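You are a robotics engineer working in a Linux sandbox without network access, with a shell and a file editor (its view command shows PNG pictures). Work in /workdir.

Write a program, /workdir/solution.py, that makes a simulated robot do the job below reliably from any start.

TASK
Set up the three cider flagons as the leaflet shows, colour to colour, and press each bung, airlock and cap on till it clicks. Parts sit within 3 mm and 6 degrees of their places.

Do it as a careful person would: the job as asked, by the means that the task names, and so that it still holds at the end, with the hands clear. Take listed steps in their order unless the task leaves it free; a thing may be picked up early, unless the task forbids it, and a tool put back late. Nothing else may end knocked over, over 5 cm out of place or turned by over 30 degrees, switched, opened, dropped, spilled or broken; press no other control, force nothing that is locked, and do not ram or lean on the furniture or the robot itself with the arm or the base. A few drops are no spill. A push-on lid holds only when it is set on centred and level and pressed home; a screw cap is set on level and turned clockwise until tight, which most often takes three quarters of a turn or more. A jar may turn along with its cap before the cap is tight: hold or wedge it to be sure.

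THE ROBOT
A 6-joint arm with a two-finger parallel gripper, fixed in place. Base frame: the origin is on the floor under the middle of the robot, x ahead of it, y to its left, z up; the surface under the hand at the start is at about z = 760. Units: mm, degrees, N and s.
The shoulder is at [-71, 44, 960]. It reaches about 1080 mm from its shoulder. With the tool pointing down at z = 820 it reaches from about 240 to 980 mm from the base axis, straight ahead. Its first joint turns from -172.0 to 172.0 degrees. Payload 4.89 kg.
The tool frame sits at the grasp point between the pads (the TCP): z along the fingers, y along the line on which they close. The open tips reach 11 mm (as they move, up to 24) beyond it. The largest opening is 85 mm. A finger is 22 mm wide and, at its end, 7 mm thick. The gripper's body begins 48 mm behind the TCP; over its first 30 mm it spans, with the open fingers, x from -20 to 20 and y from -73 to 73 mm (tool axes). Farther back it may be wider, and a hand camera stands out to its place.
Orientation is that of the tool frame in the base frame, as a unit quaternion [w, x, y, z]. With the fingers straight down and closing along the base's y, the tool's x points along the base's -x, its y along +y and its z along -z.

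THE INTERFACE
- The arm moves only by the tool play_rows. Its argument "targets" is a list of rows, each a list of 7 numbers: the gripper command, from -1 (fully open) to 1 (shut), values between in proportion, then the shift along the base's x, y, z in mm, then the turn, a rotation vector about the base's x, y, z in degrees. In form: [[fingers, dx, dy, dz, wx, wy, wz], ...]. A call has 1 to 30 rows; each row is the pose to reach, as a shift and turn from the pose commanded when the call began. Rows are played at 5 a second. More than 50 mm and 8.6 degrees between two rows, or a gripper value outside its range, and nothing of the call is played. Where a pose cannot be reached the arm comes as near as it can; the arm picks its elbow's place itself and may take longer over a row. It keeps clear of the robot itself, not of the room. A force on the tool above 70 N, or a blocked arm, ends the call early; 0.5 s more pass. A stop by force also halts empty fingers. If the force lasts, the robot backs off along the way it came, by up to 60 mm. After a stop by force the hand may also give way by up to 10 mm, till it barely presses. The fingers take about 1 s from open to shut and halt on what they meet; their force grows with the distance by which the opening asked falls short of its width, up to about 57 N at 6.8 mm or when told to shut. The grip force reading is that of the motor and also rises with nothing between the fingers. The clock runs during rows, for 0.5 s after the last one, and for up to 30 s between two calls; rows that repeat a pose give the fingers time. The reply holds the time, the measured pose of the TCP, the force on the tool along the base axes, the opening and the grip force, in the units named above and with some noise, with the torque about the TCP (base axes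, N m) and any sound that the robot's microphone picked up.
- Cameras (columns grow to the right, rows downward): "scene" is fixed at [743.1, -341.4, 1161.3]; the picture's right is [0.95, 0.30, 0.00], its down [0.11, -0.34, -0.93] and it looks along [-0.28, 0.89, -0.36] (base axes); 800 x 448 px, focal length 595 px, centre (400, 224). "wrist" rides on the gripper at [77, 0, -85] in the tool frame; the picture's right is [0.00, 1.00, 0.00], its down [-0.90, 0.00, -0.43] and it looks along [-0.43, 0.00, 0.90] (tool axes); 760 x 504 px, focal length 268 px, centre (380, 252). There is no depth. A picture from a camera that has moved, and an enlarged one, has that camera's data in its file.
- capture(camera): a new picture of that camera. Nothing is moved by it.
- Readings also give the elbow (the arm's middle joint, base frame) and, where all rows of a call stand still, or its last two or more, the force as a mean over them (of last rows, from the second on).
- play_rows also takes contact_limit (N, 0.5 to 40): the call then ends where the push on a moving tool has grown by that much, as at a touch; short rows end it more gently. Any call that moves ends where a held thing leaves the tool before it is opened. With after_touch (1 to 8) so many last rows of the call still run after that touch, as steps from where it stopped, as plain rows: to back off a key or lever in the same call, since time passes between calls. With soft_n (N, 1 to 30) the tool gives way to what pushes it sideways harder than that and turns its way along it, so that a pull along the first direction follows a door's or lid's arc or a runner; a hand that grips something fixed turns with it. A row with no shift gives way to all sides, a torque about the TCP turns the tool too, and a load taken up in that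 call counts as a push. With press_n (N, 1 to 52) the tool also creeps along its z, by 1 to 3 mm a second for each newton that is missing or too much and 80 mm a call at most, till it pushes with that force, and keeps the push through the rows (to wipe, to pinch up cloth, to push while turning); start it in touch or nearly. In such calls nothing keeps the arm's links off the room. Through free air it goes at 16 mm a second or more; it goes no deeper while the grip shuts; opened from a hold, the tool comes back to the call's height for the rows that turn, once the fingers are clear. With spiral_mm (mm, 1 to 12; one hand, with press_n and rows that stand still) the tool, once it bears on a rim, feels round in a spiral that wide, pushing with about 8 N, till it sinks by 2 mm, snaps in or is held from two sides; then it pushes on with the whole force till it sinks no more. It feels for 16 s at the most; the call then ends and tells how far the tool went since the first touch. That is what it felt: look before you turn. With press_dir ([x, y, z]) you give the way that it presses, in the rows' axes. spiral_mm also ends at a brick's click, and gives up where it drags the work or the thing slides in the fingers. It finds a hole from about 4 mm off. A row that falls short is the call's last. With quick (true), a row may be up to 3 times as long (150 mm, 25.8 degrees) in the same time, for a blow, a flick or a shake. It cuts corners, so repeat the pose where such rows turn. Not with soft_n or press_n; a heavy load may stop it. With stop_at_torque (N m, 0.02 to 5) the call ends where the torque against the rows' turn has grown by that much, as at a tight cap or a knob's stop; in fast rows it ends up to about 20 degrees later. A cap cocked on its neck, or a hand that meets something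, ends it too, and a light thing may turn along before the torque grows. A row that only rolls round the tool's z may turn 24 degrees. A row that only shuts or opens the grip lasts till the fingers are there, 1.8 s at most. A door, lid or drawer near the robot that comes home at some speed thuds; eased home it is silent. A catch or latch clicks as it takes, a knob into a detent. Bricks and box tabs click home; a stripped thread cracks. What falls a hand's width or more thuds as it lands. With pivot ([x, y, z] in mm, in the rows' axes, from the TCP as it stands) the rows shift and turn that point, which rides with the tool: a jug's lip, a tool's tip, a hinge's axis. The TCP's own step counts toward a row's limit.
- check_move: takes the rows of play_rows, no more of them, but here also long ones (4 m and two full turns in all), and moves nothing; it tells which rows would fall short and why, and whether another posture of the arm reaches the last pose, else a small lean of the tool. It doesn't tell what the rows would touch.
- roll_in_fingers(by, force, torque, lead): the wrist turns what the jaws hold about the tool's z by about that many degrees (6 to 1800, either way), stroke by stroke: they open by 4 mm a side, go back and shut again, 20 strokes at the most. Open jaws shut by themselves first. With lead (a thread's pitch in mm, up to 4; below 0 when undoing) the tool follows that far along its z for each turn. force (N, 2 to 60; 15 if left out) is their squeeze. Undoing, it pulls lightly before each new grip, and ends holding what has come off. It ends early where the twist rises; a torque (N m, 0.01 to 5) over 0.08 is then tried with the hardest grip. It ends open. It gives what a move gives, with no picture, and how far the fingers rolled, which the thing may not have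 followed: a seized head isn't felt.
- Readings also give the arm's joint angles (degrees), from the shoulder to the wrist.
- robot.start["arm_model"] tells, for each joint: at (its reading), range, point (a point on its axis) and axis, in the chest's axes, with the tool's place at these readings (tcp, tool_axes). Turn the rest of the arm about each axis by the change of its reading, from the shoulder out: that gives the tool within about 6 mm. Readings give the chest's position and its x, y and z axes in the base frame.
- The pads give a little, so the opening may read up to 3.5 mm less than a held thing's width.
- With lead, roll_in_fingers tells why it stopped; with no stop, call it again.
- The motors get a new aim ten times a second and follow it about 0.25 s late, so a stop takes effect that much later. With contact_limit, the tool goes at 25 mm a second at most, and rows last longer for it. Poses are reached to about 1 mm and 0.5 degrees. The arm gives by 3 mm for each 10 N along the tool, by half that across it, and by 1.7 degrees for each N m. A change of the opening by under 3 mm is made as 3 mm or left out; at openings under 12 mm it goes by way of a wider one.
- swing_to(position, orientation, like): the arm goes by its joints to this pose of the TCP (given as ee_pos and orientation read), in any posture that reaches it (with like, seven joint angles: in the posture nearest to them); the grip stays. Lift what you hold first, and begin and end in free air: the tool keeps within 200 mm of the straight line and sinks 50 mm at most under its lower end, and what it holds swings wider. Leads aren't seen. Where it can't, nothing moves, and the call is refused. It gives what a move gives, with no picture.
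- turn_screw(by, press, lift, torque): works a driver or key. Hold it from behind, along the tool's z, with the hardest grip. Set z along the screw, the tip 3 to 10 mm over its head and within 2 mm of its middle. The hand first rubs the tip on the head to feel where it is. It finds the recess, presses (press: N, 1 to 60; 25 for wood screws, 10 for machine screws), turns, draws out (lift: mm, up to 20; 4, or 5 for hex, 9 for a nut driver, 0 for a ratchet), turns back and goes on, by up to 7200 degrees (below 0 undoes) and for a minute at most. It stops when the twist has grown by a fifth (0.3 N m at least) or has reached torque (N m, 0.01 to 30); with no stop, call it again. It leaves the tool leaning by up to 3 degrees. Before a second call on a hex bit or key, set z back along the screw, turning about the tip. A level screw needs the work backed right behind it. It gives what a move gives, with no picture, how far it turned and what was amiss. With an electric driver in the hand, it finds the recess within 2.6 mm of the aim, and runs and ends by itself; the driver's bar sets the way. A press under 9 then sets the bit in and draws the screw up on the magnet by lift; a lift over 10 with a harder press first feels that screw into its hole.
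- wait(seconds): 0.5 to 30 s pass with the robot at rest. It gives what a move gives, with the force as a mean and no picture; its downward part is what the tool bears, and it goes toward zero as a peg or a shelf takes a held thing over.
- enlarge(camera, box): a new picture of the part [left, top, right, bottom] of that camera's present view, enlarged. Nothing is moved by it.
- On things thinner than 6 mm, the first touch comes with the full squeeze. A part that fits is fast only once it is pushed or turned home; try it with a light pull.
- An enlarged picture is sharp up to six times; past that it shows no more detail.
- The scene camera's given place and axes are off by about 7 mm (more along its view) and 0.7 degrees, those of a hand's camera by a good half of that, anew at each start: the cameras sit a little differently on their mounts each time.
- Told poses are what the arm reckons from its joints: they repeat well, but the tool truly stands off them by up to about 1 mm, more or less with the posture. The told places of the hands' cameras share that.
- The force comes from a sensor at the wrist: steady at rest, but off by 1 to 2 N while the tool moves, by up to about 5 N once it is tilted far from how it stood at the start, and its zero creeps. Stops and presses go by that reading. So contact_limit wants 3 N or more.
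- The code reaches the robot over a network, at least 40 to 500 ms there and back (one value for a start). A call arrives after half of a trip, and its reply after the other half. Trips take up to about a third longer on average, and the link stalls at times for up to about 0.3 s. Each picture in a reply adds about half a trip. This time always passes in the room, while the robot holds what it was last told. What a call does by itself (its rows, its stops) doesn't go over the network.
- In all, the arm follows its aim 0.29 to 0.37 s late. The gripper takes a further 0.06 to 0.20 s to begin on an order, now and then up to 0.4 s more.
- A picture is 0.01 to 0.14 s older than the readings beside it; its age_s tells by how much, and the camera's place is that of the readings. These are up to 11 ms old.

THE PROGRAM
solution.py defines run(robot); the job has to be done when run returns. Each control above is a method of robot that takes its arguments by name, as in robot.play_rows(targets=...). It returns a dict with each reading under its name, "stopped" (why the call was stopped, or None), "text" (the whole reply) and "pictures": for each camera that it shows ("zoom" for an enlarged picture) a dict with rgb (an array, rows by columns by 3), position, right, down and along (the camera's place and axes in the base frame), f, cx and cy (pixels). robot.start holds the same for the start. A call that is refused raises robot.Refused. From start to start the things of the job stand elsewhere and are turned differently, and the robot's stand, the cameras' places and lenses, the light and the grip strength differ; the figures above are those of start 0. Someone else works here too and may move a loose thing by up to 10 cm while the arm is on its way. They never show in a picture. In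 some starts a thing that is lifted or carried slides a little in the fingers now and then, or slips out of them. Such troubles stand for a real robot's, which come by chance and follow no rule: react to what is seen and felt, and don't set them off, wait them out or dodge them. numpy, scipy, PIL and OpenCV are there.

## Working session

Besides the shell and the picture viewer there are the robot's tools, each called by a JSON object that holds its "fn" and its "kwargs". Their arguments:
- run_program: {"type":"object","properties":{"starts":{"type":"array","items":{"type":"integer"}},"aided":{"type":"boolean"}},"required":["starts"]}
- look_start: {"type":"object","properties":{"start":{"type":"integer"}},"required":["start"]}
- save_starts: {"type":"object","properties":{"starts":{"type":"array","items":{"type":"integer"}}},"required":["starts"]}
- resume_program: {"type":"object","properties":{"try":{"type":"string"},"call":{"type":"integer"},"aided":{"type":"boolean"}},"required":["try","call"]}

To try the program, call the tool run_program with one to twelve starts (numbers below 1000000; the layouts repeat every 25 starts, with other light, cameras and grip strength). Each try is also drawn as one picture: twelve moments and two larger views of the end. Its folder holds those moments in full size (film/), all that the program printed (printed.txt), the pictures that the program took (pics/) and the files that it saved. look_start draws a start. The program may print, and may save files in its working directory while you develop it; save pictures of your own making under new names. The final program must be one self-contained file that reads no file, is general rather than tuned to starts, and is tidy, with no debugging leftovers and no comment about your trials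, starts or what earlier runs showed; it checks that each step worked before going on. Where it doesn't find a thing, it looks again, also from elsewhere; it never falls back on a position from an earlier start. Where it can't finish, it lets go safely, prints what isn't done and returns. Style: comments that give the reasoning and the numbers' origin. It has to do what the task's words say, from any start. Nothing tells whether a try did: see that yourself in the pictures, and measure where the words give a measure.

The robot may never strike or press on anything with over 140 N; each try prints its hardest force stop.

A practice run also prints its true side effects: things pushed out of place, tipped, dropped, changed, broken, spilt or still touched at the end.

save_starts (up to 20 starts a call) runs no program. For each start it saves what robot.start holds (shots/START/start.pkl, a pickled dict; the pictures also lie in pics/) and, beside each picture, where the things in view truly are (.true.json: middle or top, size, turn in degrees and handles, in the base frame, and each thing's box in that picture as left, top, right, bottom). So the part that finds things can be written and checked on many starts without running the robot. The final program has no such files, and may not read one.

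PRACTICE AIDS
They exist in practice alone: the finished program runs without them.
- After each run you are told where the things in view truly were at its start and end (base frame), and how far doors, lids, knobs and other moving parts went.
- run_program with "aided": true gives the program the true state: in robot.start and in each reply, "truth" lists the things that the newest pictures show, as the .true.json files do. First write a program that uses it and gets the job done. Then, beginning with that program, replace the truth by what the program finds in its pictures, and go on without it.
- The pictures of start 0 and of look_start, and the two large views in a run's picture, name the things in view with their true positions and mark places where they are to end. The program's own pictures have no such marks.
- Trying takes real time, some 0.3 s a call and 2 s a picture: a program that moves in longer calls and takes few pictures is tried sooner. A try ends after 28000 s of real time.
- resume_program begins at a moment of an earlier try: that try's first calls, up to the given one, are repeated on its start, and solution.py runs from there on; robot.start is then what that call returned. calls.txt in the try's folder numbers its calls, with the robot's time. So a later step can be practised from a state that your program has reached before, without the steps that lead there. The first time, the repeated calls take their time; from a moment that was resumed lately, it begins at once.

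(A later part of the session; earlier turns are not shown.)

{"fn": "run_program", "kwargs": {"starts": [308,317,314,324,301,302,306,309,310,315,322,323]}}

```text
start 308: the program ran to its end; ended at 1517 s after 752 calls; force stops 0; side effects: none; picture: runs/045_start308/film.png
truly, at the start (base frame, mm): stoneware flagon middle [536.0, 752.0, 807.0], turned -3.0 degrees; stoneware flagon middle [631.0, 879.0, 807.0], turned 55.0 degrees; stoneware flagon middle [355.0, 536.0, 807.0], turned -50.0 degrees; bung middle [745.0, 228.0, 753.0], turned -133.0 degrees; airlock middle [723.0, 374.0, 756.0], turned 87.0 degrees; dust cap middle [888.0, 371.0, 746.0], turned -59.0 degrees; bung middle [613.0, 496.0, 753.0], turned -133.0 degrees; airlock middle [804.0, 636.0, 756.0], turned -128.0 degrees; dust cap middle [518.0, 301.0, 746.0], turned 80.0 degrees; bung middle [451.0, 598.0, 753.0], turned -148.0 degrees; airlock middle [982.0, 438.0, 756.0], turned -115.0 degrees; dust cap middle [615.0, 377.0, 746.0], turned 99.0 degrees
truly, at the end (base frame, mm): stoneware flagon middle [612.0, 673.0, 813.0], turned -44.0 degrees; stoneware flagon middle [688.0, 597.0, 813.0], turned -46.0 degrees; stoneware flagon middle [765.0, 520.0, 813.0], turned -45.0 degrees; bung middle [612.0, 673.0, 881.0], turned -44.0 degrees; airlock middle [612.0, 673.0, 907.0], turned -45.0 degrees; dust cap middle [612.0, 673.0, 940.0], turned -14.0 degrees; bung middle [688.0, 597.0, 881.0], turned -134.0 degrees; airlock middle [688.0, 597.0, 907.0], turned -81.0 degrees; dust cap middle [688.0, 597.0, 940.0], turned -131.0 degrees; bung middle [765.0, 520.0, 881.0], turned -134.0 degrees; airlock middle [765.0, 520.0, 907.0], turned -42.0 degrees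; dust cap middle [765.0, 520.0, 940.0], turned -111.0 degrees; airlock stand middle [851.0, 448.0, 755.0], turned -45.0 degrees
truly, parts that move: balance beam turns from 0 (shut) to 8 (open) degrees: -0 at the start, -0 to -0 on the way, -0 at the end; left balance pan turns from -10 (shut) to 10 (open) degrees: 0 at the start, 0 to 0 on the way, 0 at the end
All three flagons are set up.

start 317: the program ran to its end; ended at 1837 s after 833 calls; force stops 0; side effects: none; picture: runs/045_start317/film.png
truly, at the start (base frame, mm): stoneware flagon middle [271.0, -728.0, 807.0], turned 54.0 degrees; stoneware flagon middle [149.0, -596.0, 807.0], turned 31.0 degrees; stoneware flagon middle [408.0, -882.0, 807.0], turned -120.0 degrees; bung middle [411.0, -407.0, 753.0], turned 77.0 degrees; airlock middle [337.0, -470.0, 757.0], turned -132.0 degrees; dust cap middle [649.0, -753.0, 746.0], turned 4.0 degrees; bung middle [563.0, -630.0, 753.0], turned 85.0 degrees; airlock middle [427.0, -541.0, 762.0], turned 115.0 degrees; dust cap middle [492.0, -787.0, 746.0], turned 76.0 degrees; bung middle [689.0, -550.0, 753.0], turned 148.0 degrees; airlock middle [615.0, -312.0, 756.0], turned -72.0 degrees; dust cap middle [353.0, -795.0, 746.0], turned -148.0 degrees; tumbler middle [-28.0, -735.0, 808.0], turned 45.0 degrees; cider flagons leaflet middle [285.0, -335.0, 873.0], turned 45.0 degrees
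truly, at the end (base frame, mm): stoneware flagon middle [354.0, -625.0, 813.0], turned 47.0 degrees; stoneware flagon middle [430.0, -550.0, 813.0], turned 46.0 degrees; stoneware flagon middle [506.0, -474.0, 813.0], turned 46.0 degrees; bung middle [354.0, -625.0, 881.0], turned 46.0 degrees; airlock middle [354.0, -625.0, 907.0], turned -131.0 degrees; dust cap middle [354.0, -625.0, 940.0], turned 109.0 degrees; bung middle [430.0, -550.0, 881.0], turned -135.0 degrees; airlock middle [430.0, -550.0, 907.0], turned -65.0 degrees; dust cap middle [430.0, -550.0, 940.0], turned 47.0 degrees; bung middle [506.0, -474.0, 881.0], turned -135.0 degrees; airlock middle [506.0, -474.0, 907.0], turned 14.0 degrees; dust cap middle [506.0, -474.0, 940.0], turned -88.0 degrees; cider flagons leaflet middle [285.0, -335.0, 873.0], turned 45.0 degrees; airlock stand middle [578.0, -387.0, 755.0], turned 45.0 degrees
truly, parts that move: left balance pan turns from -10 (shut) to 10 (open) degrees: 0 at the start, 0 to 0 on the way, 0 at the end; balance beam turns from 0 (shut) to 8 (open) degrees: -0 at the start, -0 to -0 on the way, -0 at the end
Trying again: the red airlock is no longer where it was seen
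All three flagons are set up.

start 314: the program ran to its end; ended at 1927 s after 868 calls; force stops 0; side effects: none; picture: runs/045_start314/film.png
truly, at the start (base frame, mm): stoneware flagon middle [531.0, 590.0, 807.0], turned 179.0 degrees; stoneware flagon middle [536.0, 405.0, 807.0], turned -88.0 degrees; stoneware flagon middle [528.0, 698.0, 807.0], turned -177.0 degrees; bung middle [221.0, 731.0, 753.0], turned -133.0 degrees; airlock middle [0.0, 533.0, 756.0], turned 97.0 degrees; dust cap middle [454.0, 826.0, 746.0], turned -168.0 degrees; bung middle [441.0, 485.0, 753.0], turned 177.0 degrees; airlock middle [240.0, 699.0, 756.0], turned -25.0 degrees; dust cap middle [132.0, 487.0, 746.0], turned -35.0 degrees; bung middle [261.0, 848.0, 753.0], turned 63.0 degrees; airlock middle [90.0, 729.0, 756.0], turned -113.0 degrees; dust cap middle [385.0, 764.0, 746.0], turned -88.0 degrees; cider flagons leaflet middle [219.0, 338.0, 873.0], turned -179.0 degrees; tumbler middle [740.0, 400.0, 808.0], turned 180.0 degrees
truly, at the end (base frame, mm): stoneware flagon middle [393.0, 593.0, 813.0], turned -179.0 degrees; stoneware flagon middle [285.0, 593.0, 813.0], turned -179.0 degrees; stoneware flagon middle [176.0, 592.0, 813.0], turned -179.0 degrees; bung middle [393.0, 593.0, 881.0], turned 90.0 degrees; airlock middle [393.0, 593.0, 907.0], turned -37.0 degrees; dust cap middle [393.0, 593.0, 940.0], turned 72.0 degrees; bung middle [285.0, 593.0, 881.0], turned 2.0 degrees; airlock middle [285.0, 593.0, 907.0], turned -125.0 degrees; dust cap middle [285.0, 593.0, 940.0], turned 98.0 degrees; bung middle [176.0, 592.0, 881.0], turned 1.0 degrees; airlock middle [176.0, 592.0, 907.0], turned 150.0 degrees; dust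 cap middle [176.0, 592.0, 940.0], turned 92.0 degrees
truly, parts that move: left balance pan turns from -10 (shut) to 10 (open) degrees: 0 at the start, 0 to 0 on the way, 0 at the end
All three flagons are set up.

start 324: the program ran to its end; ended at 1724 s after 754 calls; force stops 0; side effects: none; picture: runs/045_start324/film.png
truly, at the start (base frame, mm): stoneware flagon middle [507.0, 685.0, 807.0], turned -42.0 degrees; stoneware flagon middle [598.0, 777.0, 807.0], turned 68.0 degrees; stoneware flagon middle [411.0, 587.0, 807.0], turned -43.0 degrees; bung middle [837.0, 538.0, 753.0], turned -9.0 degrees; airlock middle [696.0, 642.0, 756.0], turned -24.0 degrees; dust cap middle [570.0, 265.0, 746.0], turned 101.0 degrees; bung middle [517.0, 480.0, 753.0], turned -41.0 degrees; airlock middle [688.0, 503.0, 763.0], turned 151.0 degrees; dust cap middle [574.0, 403.0, 746.0], turned 172.0 degrees; bung middle [380.0, 467.0, 753.0], turned -56.0 degrees; airlock middle [680.0, 199.0, 756.0], turned 88.0 degrees; dust cap middle [642.0, 350.0, 746.0], turned -172.0 degrees
truly, at the end (base frame, mm): stoneware flagon middle [611.0, 602.0, 813.0], turned -45.0 degrees; stoneware flagon middle [689.0, 525.0, 813.0], turned -44.0 degrees; stoneware flagon middle [764.0, 448.0, 813.0], turned -46.0 degrees; bung middle [611.0, 602.0, 881.0], turned 135.0 degrees; airlock middle [611.0, 602.0, 907.0], turned -51.0 degrees; dust cap middle [611.0, 602.0, 940.0], turned -109.0 degrees; bung middle [689.0, 525.0, 881.0], turned -44.0 degrees; airlock middle [689.0, 525.0, 907.0], turned -63.0 degrees; dust cap middle [689.0, 525.0, 940.0], turned 172.0 degrees; bung middle [764.0, 448.0, 881.0], turned 137.0 degrees; airlock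 middle [764.0, 448.0, 907.0], turned -60.0 degrees; dust cap middle [764.0, 448.0, 940.0], turned -172.0 degrees; airlock stand middle [851.0, 377.0, 755.0], turned -45.0 degrees
truly, parts that move: left balance pan turns from -10 (shut) to 10 (open) degrees: 0 at the start, 0 to 0 on the way, 0 at the end; balance beam turns from 0 (shut) to 8 (open) degrees: -0 at the start, -0 to -0 on the way, -0 at the end
Trying again: stopped in row 4: the held thing left the tool; the commanded pose is now the measured one
All three flagons are set up.

start 301: the program ran to its end; ended at 1934 s after 990 calls; force stops 0; side effects: none; picture: runs/045_start301/film.png
truly, at the start (base frame, mm): stoneware flagon middle [613.0, 686.0, 807.0], turned -80.0 degrees; stoneware flagon middle [817.0, 671.0, 807.0], turned -69.0 degrees; stoneware flagon middle [432.0, 661.0, 807.0], turned -129.0 degrees; bung middle [732.0, 550.0, 753.0], turned 52.0 degrees; airlock middle [535.0, 415.0, 756.0], turned -68.0 degrees; dust cap middle [652.0, 113.0, 746.0], turned -93.0 degrees; bung middle [412.0, 473.0, 753.0], turned 85.0 degrees; airlock middle [663.0, 316.0, 762.0], turned 148.0 degrees; dust cap middle [447.0, 269.0, 746.0], turned -94.0 degrees; bung middle [756.0, 454.0, 753.0], turned -10.0 degrees; airlock middle [673.0, 253.0, 756.0], turned 95.0 degrees; dust cap middle [468.0, 384.0, 746.0], turned -98.0 degrees; cheese mould middle [558.0, 68.0, 771.0], turned -90.0 degrees; airlock stand middle [668.0, 215.0, 755.0], turned -90.0 degrees; cheese mould middle [523.0, -27.0, 771.0], turned -90.0 degrees
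truly, at the end (base frame, mm): stoneware flagon middle [658.0, 543.0, 813.0], turned -89.0 degrees; stoneware flagon middle [657.0, 434.0, 813.0], turned -90.0 degrees; stoneware flagon middle [658.0, 328.0, 813.0], turned -90.0 degrees; bung middle [658.0, 543.0, 881.0], turned -179.0 degrees; airlock middle [658.0, 543.0, 907.0], turned 161.0 degrees; dust cap middle [658.0, 543.0, 940.0], turned 56.0 degrees; bung middle [657.0, 434.0, 881.0], turned -180.0 degrees; airlock middle [657.0, 434.0, 907.0], turned -67.0 degrees; dust cap middle [657.0, 434.0, 940.0], turned 56.0 degrees; bung middle [412.0, 466.0, 754.0], turned 0.0 degrees; airlock middle [500.0, 507.0, 756.0], turned 0.0 degrees; dust cap middle [468.0, 384.0, 746.0], turned -98.0 degrees; quince middle [530.0, 865.0, 801.0], turned -1.0 degrees
truly, parts that move: left balance pan turns from -10 (shut) to 10 (open) degrees: 0 at the start, 0 to 0 on the way, 0 at the end; right balance pan turns from -10 (shut) to 10 (open) degrees: 0 at the start, 0 to 0 on the way, 0 at the end
Trying again: the fingers shut to 20 mm on the blue bung
Trying again: no grasp brings the blue bung to its place
Trying again: the blue bung is no longer where it was seen
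Trying again: the fingers shut to 20 mm on the blue bung
Trying again: the blue bung does not find its way in
Trying again: the blue bung does not find its way in
Trying again: the blue bung does not find its way in
Trying again: the blue bung does not find its way in
Not done: the blue bung is not in place; the blue airlock is not in place; the blue cap is not in place.

start 302: the program ran to its end; ended at 1636 s after 734 calls; force stops 0; side effects: none; picture: runs/045_start302/film.png
truly, at the start (base frame, mm): stoneware flagon middle [524.0, 638.0, 807.0], turned 62.0 degrees; stoneware flagon middle [714.0, 808.0, 807.0], turned -156.0 degrees; stoneware flagon middle [475.0, 449.0, 807.0], turned -102.0 degrees; bung middle [667.0, 454.0, 753.0], turned 77.0 degrees; airlock middle [707.0, 590.0, 764.0], turned 128.0 degrees; dust cap middle [739.0, 160.0, 746.0], turned -77.0 degrees; bung middle [414.0, 518.0, 753.0], turned -53.0 degrees; airlock middle [829.0, 623.0, 756.0], turned 121.0 degrees; dust cap middle [648.0, 374.0, 746.0], turned -24.0 degrees; bung middle [703.0, 289.0, 753.0], turned 137.0 degrees; airlock middle [826.0, 330.0, 757.0], turned -134.0 degrees; dust cap middle [622.0, 500.0, 746.0], turned -163.0 degrees
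truly, at the end (base frame, mm): stoneware flagon middle [682.0, 603.0, 813.0], turned -44.0 degrees; stoneware flagon middle [760.0, 525.0, 813.0], turned -45.0 degrees; stoneware flagon middle [836.0, 450.0, 813.0], turned -45.0 degrees; bung middle [682.0, 603.0, 881.0], turned -133.0 degrees; airlock middle [682.0, 603.0, 907.0], turned -42.0 degrees; dust cap middle [682.0, 603.0, 940.0], turned 73.0 degrees; bung middle [760.0, 525.0, 881.0], turned -45.0 degrees; airlock middle [760.0, 525.0, 907.0], turned -132.0 degrees; dust cap middle [760.0, 525.0, 940.0], turned 126.0 degrees; bung middle [836.0, 450.0, 881.0], turned -44.0 degrees; airlock middle [836.0, 450.0, 907.0], turned -129.0 degrees; dust cap middle [836.0, 450.0, 940.0], turned -178.0 degrees; airlock stand middle [921.0, 377.0, 755.0], turned -45.0 degrees
truly, parts that move: balance beam turns from 0 (shut) to 8 (open) degrees: -0 at the start, -0 to -0 on the way, -0 at the end; left balance pan turns from -10 (shut) to 10 (open) degrees: 0 at the start, 0 to 0 on the way, 0 at the end
Trying again: the blue bung has not clicked
All three flagons are set up.

start 306: the program ran to its end; ended at 1601 s after 804 calls; force stops 0; side effects: none; picture: runs/045_start306/film.png
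truly, at the start (base frame, mm): stoneware flagon middle [474.0, 668.0, 807.0], turned 94.0 degrees; stoneware flagon middle [644.0, 816.0, 807.0], turned 80.0 degrees; stoneware flagon middle [328.0, 485.0, 807.0], turned 92.0 degrees; bung middle [712.0, 589.0, 753.0], turned -12.0 degrees; airlock middle [857.0, 274.0, 756.0], turned 52.0 degrees; dust cap middle [549.0, 331.0, 746.0], turned -26.0 degrees; bung middle [584.0, 228.0, 753.0], turned -55.0 degrees; airlock middle [631.0, 492.0, 763.0], turned -64.0 degrees; dust cap middle [678.0, 277.0, 746.0], turned -130.0 degrees; bung middle [467.0, 417.0, 753.0], turned 56.0 degrees; airlock middle [837.0, 446.0, 756.0], turned 35.0 degrees; dust cap middle [675.0, 127.0, 746.0], turned 79.0 degrees; airlock stand middle [815.0, 342.0, 755.0], turned -45.0 degrees
truly, at the end (base frame, mm): stoneware flagon middle [575.0, 567.0, 813.0], turned -45.0 degrees; stoneware flagon middle [653.0, 491.0, 813.0], turned -45.0 degrees; stoneware flagon middle [730.0, 414.0, 813.0], turned -45.0 degrees; bung middle [575.0, 567.0, 881.0], turned -133.0 degrees; airlock middle [575.0, 567.0, 907.0], turned -120.0 degrees; dust cap middle [575.0, 567.0, 940.0], turned 125.0 degrees; bung middle [653.0, 491.0, 881.0], turned -134.0 degrees; airlock middle [653.0, 491.0, 907.0], turned -36.0 degrees; dust cap middle [653.0, 491.0, 940.0], turned 125.0 degrees; bung middle [730.0, 414.0, 881.0], turned 45.0 degrees; airlock middle [730.0, 414.0, 907.0], turned -46.0 degrees; dust cap middle [730.0, 414.0, 940.0], turned -71.0 degrees
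truly, parts that move: balance beam turns from 0 (shut) to 8 (open) degrees: -0 at the start, -0 to -0 on the way, -0 at the end; left balance pan turns from -10 (shut) to 10 (open) degrees: 0 at the start, 0 to 0 on the way, 0 at the end
Trying again: stopped in row 4: the held thing left the tool; the commanded pose is now the measured one
All three flagons are set up.

start 309: the program ran to its end; ended at 1645 s after 810 calls; force stops 0; side effects: none; picture: runs/045_start309/film.png
truly, at the start (base frame, mm): stoneware flagon middle [509.0, 701.0, 807.0], turned 10.0 degrees; stoneware flagon middle [619.0, 810.0, 807.0], turned 140.0 degrees; stoneware flagon middle [382.0, 561.0, 807.0], turned -8.0 degrees; bung middle [804.0, 541.0, 753.0], turned 174.0 degrees; airlock middle [736.0, 588.0, 760.0], turned 25.0 degrees; dust cap middle [520.0, 351.0, 746.0], turned 66.0 degrees; bung middle [634.0, 381.0, 753.0], turned 31.0 degrees; airlock middle [785.0, 466.0, 763.0], turned 174.0 degrees; dust cap middle [632.0, 293.0, 746.0], turned 94.0 degrees; bung middle [569.0, 442.0, 753.0], turned -68.0 degrees; airlock middle [772.0, 255.0, 756.0], turned 141.0 degrees; dust cap middle [487.0, 437.0, 746.0], turned 158.0 degrees; apple middle [204.0, 659.0, 791.0], turned -145.0 degrees; quince middle [293.0, 739.0, 801.0], turned 44.0 degrees; apple middle [141.0, 594.0, 792.0], turned 130.0 degrees; apple middle [77.0, 532.0, 793.0], turned -153.0 degrees
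truly, at the end (base frame, mm): stoneware flagon middle [612.0, 603.0, 813.0], turned -44.0 degrees; stoneware flagon middle [687.0, 527.0, 813.0], turned -45.0 degrees; stoneware flagon middle [766.0, 450.0, 813.0], turned -46.0 degrees; bung middle [612.0, 603.0, 881.0], turned 137.0 degrees; airlock middle [818.0, 503.0, 756.0], turned -158.0 degrees; dust cap middle [520.0, 351.0, 746.0], turned 66.0 degrees; bung middle [687.0, 527.0, 881.0], turned -45.0 degrees; airlock middle [687.0, 527.0, 907.0], turned 70.0 degrees; dust cap middle [687.0, 527.0, 940.0], turned 47.0 degrees; bung middle [766.0, 450.0, 881.0], turned -44.0 degrees; airlock middle [766.0, 450.0, 907.0], turned -165.0 degrees; dust cap middle [766.0, 450.0, 940.0], turned 14.0 degrees; airlock stand middle [851.0, 377.0, 755.0], turned -45.0 degrees
truly, parts that move: left balance pan turns from -10 (shut) to 10 (open) degrees: 0 at the start, 0 to 0 on the way, 0 at the end
Trying again: stopped in row 13: the held thing left the tool; the commanded pose is now the measured one
Trying again: there is no room to take hold of the red airlock
Trying again: there is no room to take hold of the red airlock
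Trying again: there is no room to take hold of the red airlock
Trying again: there is no room to take hold of the red airlock
Trying again: no grasp brings the red airlock to its place
Trying again: no grasp brings the red airlock to its place
Trying again: no grasp brings the red airlock to its place
Trying again: stopped in row 6: the held thing left the tool; the commanded pose is now the measured one
Trying again: no grasp brings the red airlock to its place
Trying again: no grasp brings the red airlock to its place
Trying again: no grasp brings the red airlock to its place
Trying again: no grasp brings the red airlock to its place
Trying again: no grasp brings the red airlock to its place
Not done: the red airlock is not in place; the red cap is not in place.

start 310: the program ran to its end; ended at 1655 s after 788 calls; force stops 1, the hardest at 97 N; side effects: none; picture: runs/045_start310/film.png
truly, at the start (base frame, mm): stoneware flagon middle [491.0, 675.0, 807.0], turned -34.0 degrees; stoneware flagon middle [604.0, 771.0, 807.0], turned -116.0 degrees; stoneware flagon middle [399.0, 581.0, 807.0], turned 106.0 degrees; bung middle [618.0, 370.0, 753.0], turned 170.0 degrees; airlock middle [555.0, 296.0, 756.0], turned 115.0 degrees; dust cap middle [843.0, 520.0, 746.0], turned -56.0 degrees; bung middle [774.0, 588.0, 753.0], turned -99.0 degrees; airlock middle [922.0, 320.0, 756.0], turned 169.0 degrees; dust cap middle [687.0, 325.0, 746.0], turned 159.0 degrees; bung middle [444.0, 453.0, 753.0], turned -104.0 degrees; airlock middle [762.0, 455.0, 762.0], turned 48.0 degrees; dust cap middle [785.0, 262.0, 746.0], turned -16.0 degrees; right balance pan middle [88.0, 795.0, 877.0], turned to 0.0 degrees (shut -10.0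, open 10.0); apple middle [77.0, 532.0, 793.0], turned -153.0 degrees; apple middle [141.0, 594.0, 792.0], turned 130.0 degrees; apple middle [204.0, 659.0, 791.0], turned -145.0 degrees
truly, at the end (base frame, mm): stoneware flagon middle [611.0, 603.0, 813.0], turned -44.0 degrees; stoneware flagon middle [687.0, 526.0, 813.0], turned -44.0 degrees; stoneware flagon middle [765.0, 448.0, 813.0], turned -44.0 degrees; bung middle [611.0, 603.0, 881.0], turned -43.0 degrees; airlock middle [611.0, 603.0, 907.0], turned -45.0 degrees; dust cap middle [611.0, 603.0, 940.0], turned 79.0 degrees; bung middle [687.0, 526.0, 881.0], turned 47.0 degrees; airlock middle [687.0, 526.0, 907.0], turned -53.0 degrees; dust cap middle [687.0, 526.0, 940.0], turned 70.0 degrees; bung middle [765.0, 448.0, 881.0], turned -45.0 degrees; airlock middle [765.0, 448.0, 907.0], turned -139.0 degrees; dust cap middle [765.0, 448.0, 940.0], turned -46.0 degrees; airlock stand middle [851.0, 377.0, 755.0], turned -45.0 degrees
truly, parts that move: right balance pan turns from -10 (shut) to 10 (open) degrees: 0 at the start, 0 to 0 on the way, 0 at the end; left balance pan turns from -10 (shut) to 10 (open) degrees: 0 at the start, 0 to 0 on the way, 0 at the end
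Trying again: the yellow flagon is no longer where it was seen
Trying again: stopped in row 4: the held thing left the tool; the commanded pose is now the measured one
All three flagons are set up.

start 315: the program ran to its end; ended at 1765 s after 823 calls; force stops 0; side effects: none; picture: runs/045_start315/film.png
truly, at the start (base frame, mm): stoneware flagon middle [464.0, 737.0, 807.0], turned -114.0 degrees; stoneware flagon middle [584.0, 854.0, 807.0], turned -73.0 degrees; stoneware flagon middle [337.0, 520.0, 807.0], turned -161.0 degrees; bung middle [416.0, 443.0, 753.0], turned -149.0 degrees; airlock middle [663.0, 558.0, 762.0], turned -165.0 degrees; dust cap middle [510.0, 420.0, 746.0], turned 29.0 degrees; bung middle [735.0, 615.0, 753.0], turned -36.0 degrees; airlock middle [539.0, 439.0, 756.0], turned 31.0 degrees; dust cap middle [712.0, 317.0, 746.0], turned 3.0 degrees; bung middle [633.0, 729.0, 753.0], turned -64.0 degrees; airlock middle [572.0, 230.0, 756.0], turned -120.0 degrees; dust cap middle [577.0, 342.0, 746.0], turned -89.0 degrees; airlock stand middle [815.0, 412.0, 755.0], turned -45.0 degrees; cheese mould middle [841.0, 231.0, 771.0], turned -45.0 degrees
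truly, at the end (base frame, mm): stoneware flagon middle [576.0, 636.0, 813.0], turned -44.0 degrees; stoneware flagon middle [654.0, 560.0, 813.0], turned -45.0 degrees; stoneware flagon middle [729.0, 483.0, 813.0], turned -44.0 degrees; bung middle [576.0, 636.0, 881.0], turned 136.0 degrees; airlock middle [576.0, 636.0, 907.0], turned -50.0 degrees; dust cap middle [576.0, 636.0, 940.0], turned 29.0 degrees; bung middle [654.0, 560.0, 881.0], turned -43.0 degrees; airlock middle [654.0, 560.0, 907.0], turned -179.0 degrees; dust cap middle [654.0, 560.0, 940.0], turned -44.0 degrees; bung middle [729.0, 483.0, 881.0], turned -131.0 degrees; airlock middle [729.0, 483.0, 907.0], turned -60.0 degrees; dust cap middle [729.0, 483.0, 940.0], turned -135.0 degrees
truly, parts that move: left balance pan turns from -10 (shut) to 10 (open) degrees: 0 at the start, 0 to 0 on the way, 0 at the end; balance beam turns from 0 (shut) to 8 (open) degrees: -0 at the start, -0 to -0 on the way, -0 at the end
Trying again: the yellow bung is no longer where it was seen
All three flagons are set up.

start 322: the program ran to its end; ended at 1767 s after 810 calls; force stops 0; side effects: none; picture: runs/045_start322/film.png
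truly, at the start (base frame, mm): stoneware flagon middle [433.0, 672.0, 807.0], turned -38.0 degrees; stoneware flagon middle [547.0, 818.0, 807.0], turned 78.0 degrees; stoneware flagon middle [323.0, 526.0, 807.0], turned -16.0 degrees; bung middle [715.0, 620.0, 753.0], turned -68.0 degrees; airlock middle [704.0, 320.0, 756.0], turned -30.0 degrees; dust cap middle [541.0, 488.0, 746.0], turned -70.0 degrees; bung middle [488.0, 424.0, 753.0], turned 99.0 degrees; airlock middle [899.0, 350.0, 756.0], turned -113.0 degrees; dust cap middle [584.0, 316.0, 746.0], turned -73.0 degrees; bung middle [591.0, 420.0, 753.0], turned -75.0 degrees; airlock middle [749.0, 201.0, 756.0], turned -71.0 degrees; dust cap middle [460.0, 539.0, 746.0], turned 78.0 degrees; apple middle [169.0, 694.0, 791.0], turned -145.0 degrees; apple middle [105.0, 630.0, 792.0], turned 130.0 degrees; quince middle [258.0, 774.0, 801.0], turned 44.0 degrees; apple middle [41.0, 567.0, 793.0], turned -153.0 degrees
truly, at the end (base frame, mm): stoneware flagon middle [576.0, 636.0, 813.0], turned -45.0 degrees; stoneware flagon middle [654.0, 560.0, 813.0], turned -44.0 degrees; stoneware flagon middle [730.0, 484.0, 813.0], turned -44.0 degrees; bung middle [576.0, 636.0, 881.0], turned -136.0 degrees; airlock middle [576.0, 636.0, 907.0], turned -179.0 degrees; dust cap middle [576.0, 636.0, 940.0], turned -172.0 degrees; bung middle [654.0, 560.0, 881.0], turned -134.0 degrees; airlock middle [654.0, 560.0, 907.0], turned -45.0 degrees; dust cap middle [654.0, 560.0, 940.0], turned -135.0 degrees; bung middle [730.0, 484.0, 881.0], turned -133.0 degrees; airlock middle [730.0, 484.0, 907.0], turned -60.0 degrees; dust cap middle [730.0, 484.0, 940.0], turned -132.0 degrees
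truly, parts that move: right balance pan turns from -10 (shut) to 10 (open) degrees: 0 at the start, 0 to 0 on the way, 0 at the end; left balance pan turns from -10 (shut) to 10 (open) degrees: 0 at the start, 0 to 0 on the way, 0 at the end
Trying again: the yellow cap does not find its way in
All three flagons are set up.

start 323: the program ran to its end; ended at 2172 s after 989 calls; force stops 0; side effects: none; picture: runs/045_start323/film.png
truly, at the start (base frame, mm): stoneware flagon middle [782.0, 271.0, 807.0], turned 96.0 degrees; stoneware flagon middle [914.0, 251.0, 807.0], turned -76.0 degrees; stoneware flagon middle [594.0, 219.0, 807.0], turned -128.0 degrees; bung middle [901.0, -17.0, 753.0], turned 30.0 degrees; airlock middle [915.0, 73.0, 756.0], turned -96.0 degrees; dust cap middle [650.0, -11.0, 746.0], turned 167.0 degrees; bung middle [690.0, 209.0, 753.0], turned -139.0 degrees; airlock middle [821.0, -87.0, 781.0], turned -37.0 degrees; dust cap middle [559.0, -22.0, 746.0], turned 34.0 degrees; bung middle [642.0, -122.0, 753.0], turned 125.0 degrees; airlock middle [795.0, -9.0, 763.0], turned -50.0 degrees; dust cap middle [619.0, 52.0, 746.0], turned 100.0 degrees; apple middle [380.0, 422.0, 793.0], turned 162.0 degrees; apple middle [470.0, 420.0, 792.0], turned 85.0 degrees; apple middle [560.0, 421.0, 791.0], turned 170.0 degrees; right balance pan middle [575.0, 600.0, 877.0], turned to 0.0 degrees (shut -10.0, open 10.0)
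truly, at the end (base frame, mm): stoneware flagon middle [808.0, 94.0, 813.0], turned -89.0 degrees; stoneware flagon middle [807.0, -14.0, 813.0], turned -93.0 degrees; stoneware flagon middle [807.0, -122.0, 813.0], turned -90.0 degrees; bung middle [808.0, 94.0, 881.0], turned 1.0 degrees; airlock middle [808.0, 94.0, 907.0], turned -175.0 degrees; dust cap middle [808.0, 94.0, 940.0], turned 137.0 degrees; bung middle [807.0, -14.0, 881.0], turned -1.0 degrees; airlock middle [807.0, -14.0, 907.0], turned -96.0 degrees; dust cap middle [807.0, -14.0, 940.0], turned 34.0 degrees; bung middle [807.0, -122.0, 881.0], turned -88.0 degrees; airlock middle [807.0, -122.0, 907.0], turned -98.0 degrees; dust cap middle [807.0, -122.0, 940.0], turned -95.0 degrees
truly, parts that move: right balance pan turns from -10 (shut) to 10 (open) degrees: 0 at the start, 0 to 0 on the way, 0 at the end; left balance pan turns from -10 (shut) to 10 (open) degrees: 0 at the start, 0 to 0 on the way, 0 at the end; balance beam turns from 0 (shut) to 8 (open) degrees: -0 at the start, -0 to -0 on the way, -0 at the end
Trying again: the yellow bung is no longer where it was seen
Trying again: the yellow bung stands 15 mm above its place
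Trying again: the yellow bung does not find its way in
Trying again: no grasp brings the yellow bung to its place
Trying again: the yellow bung does not find its way in
All three flagons are set up.
```

```bash
cd /workdir
cmp solution.py old/final_v2.py && echo v2; ls runs/045_start301 runs/045_start301/pics | head -20; ls runs/045_start301/pics | wc -l
```

```text
v2
runs/045_start301:
calls.txt
film
film.png
pics
printed.txt
solution.py

runs/045_start301/pics:
000_scene.json
000_scene.png
000_wrist.json
000_wrist.png
005_wrist.json
005_wrist.png
008_wrist.json
008_wrist.png
010_wrist.json
010_wrist.png
014_wrist.json
566
```

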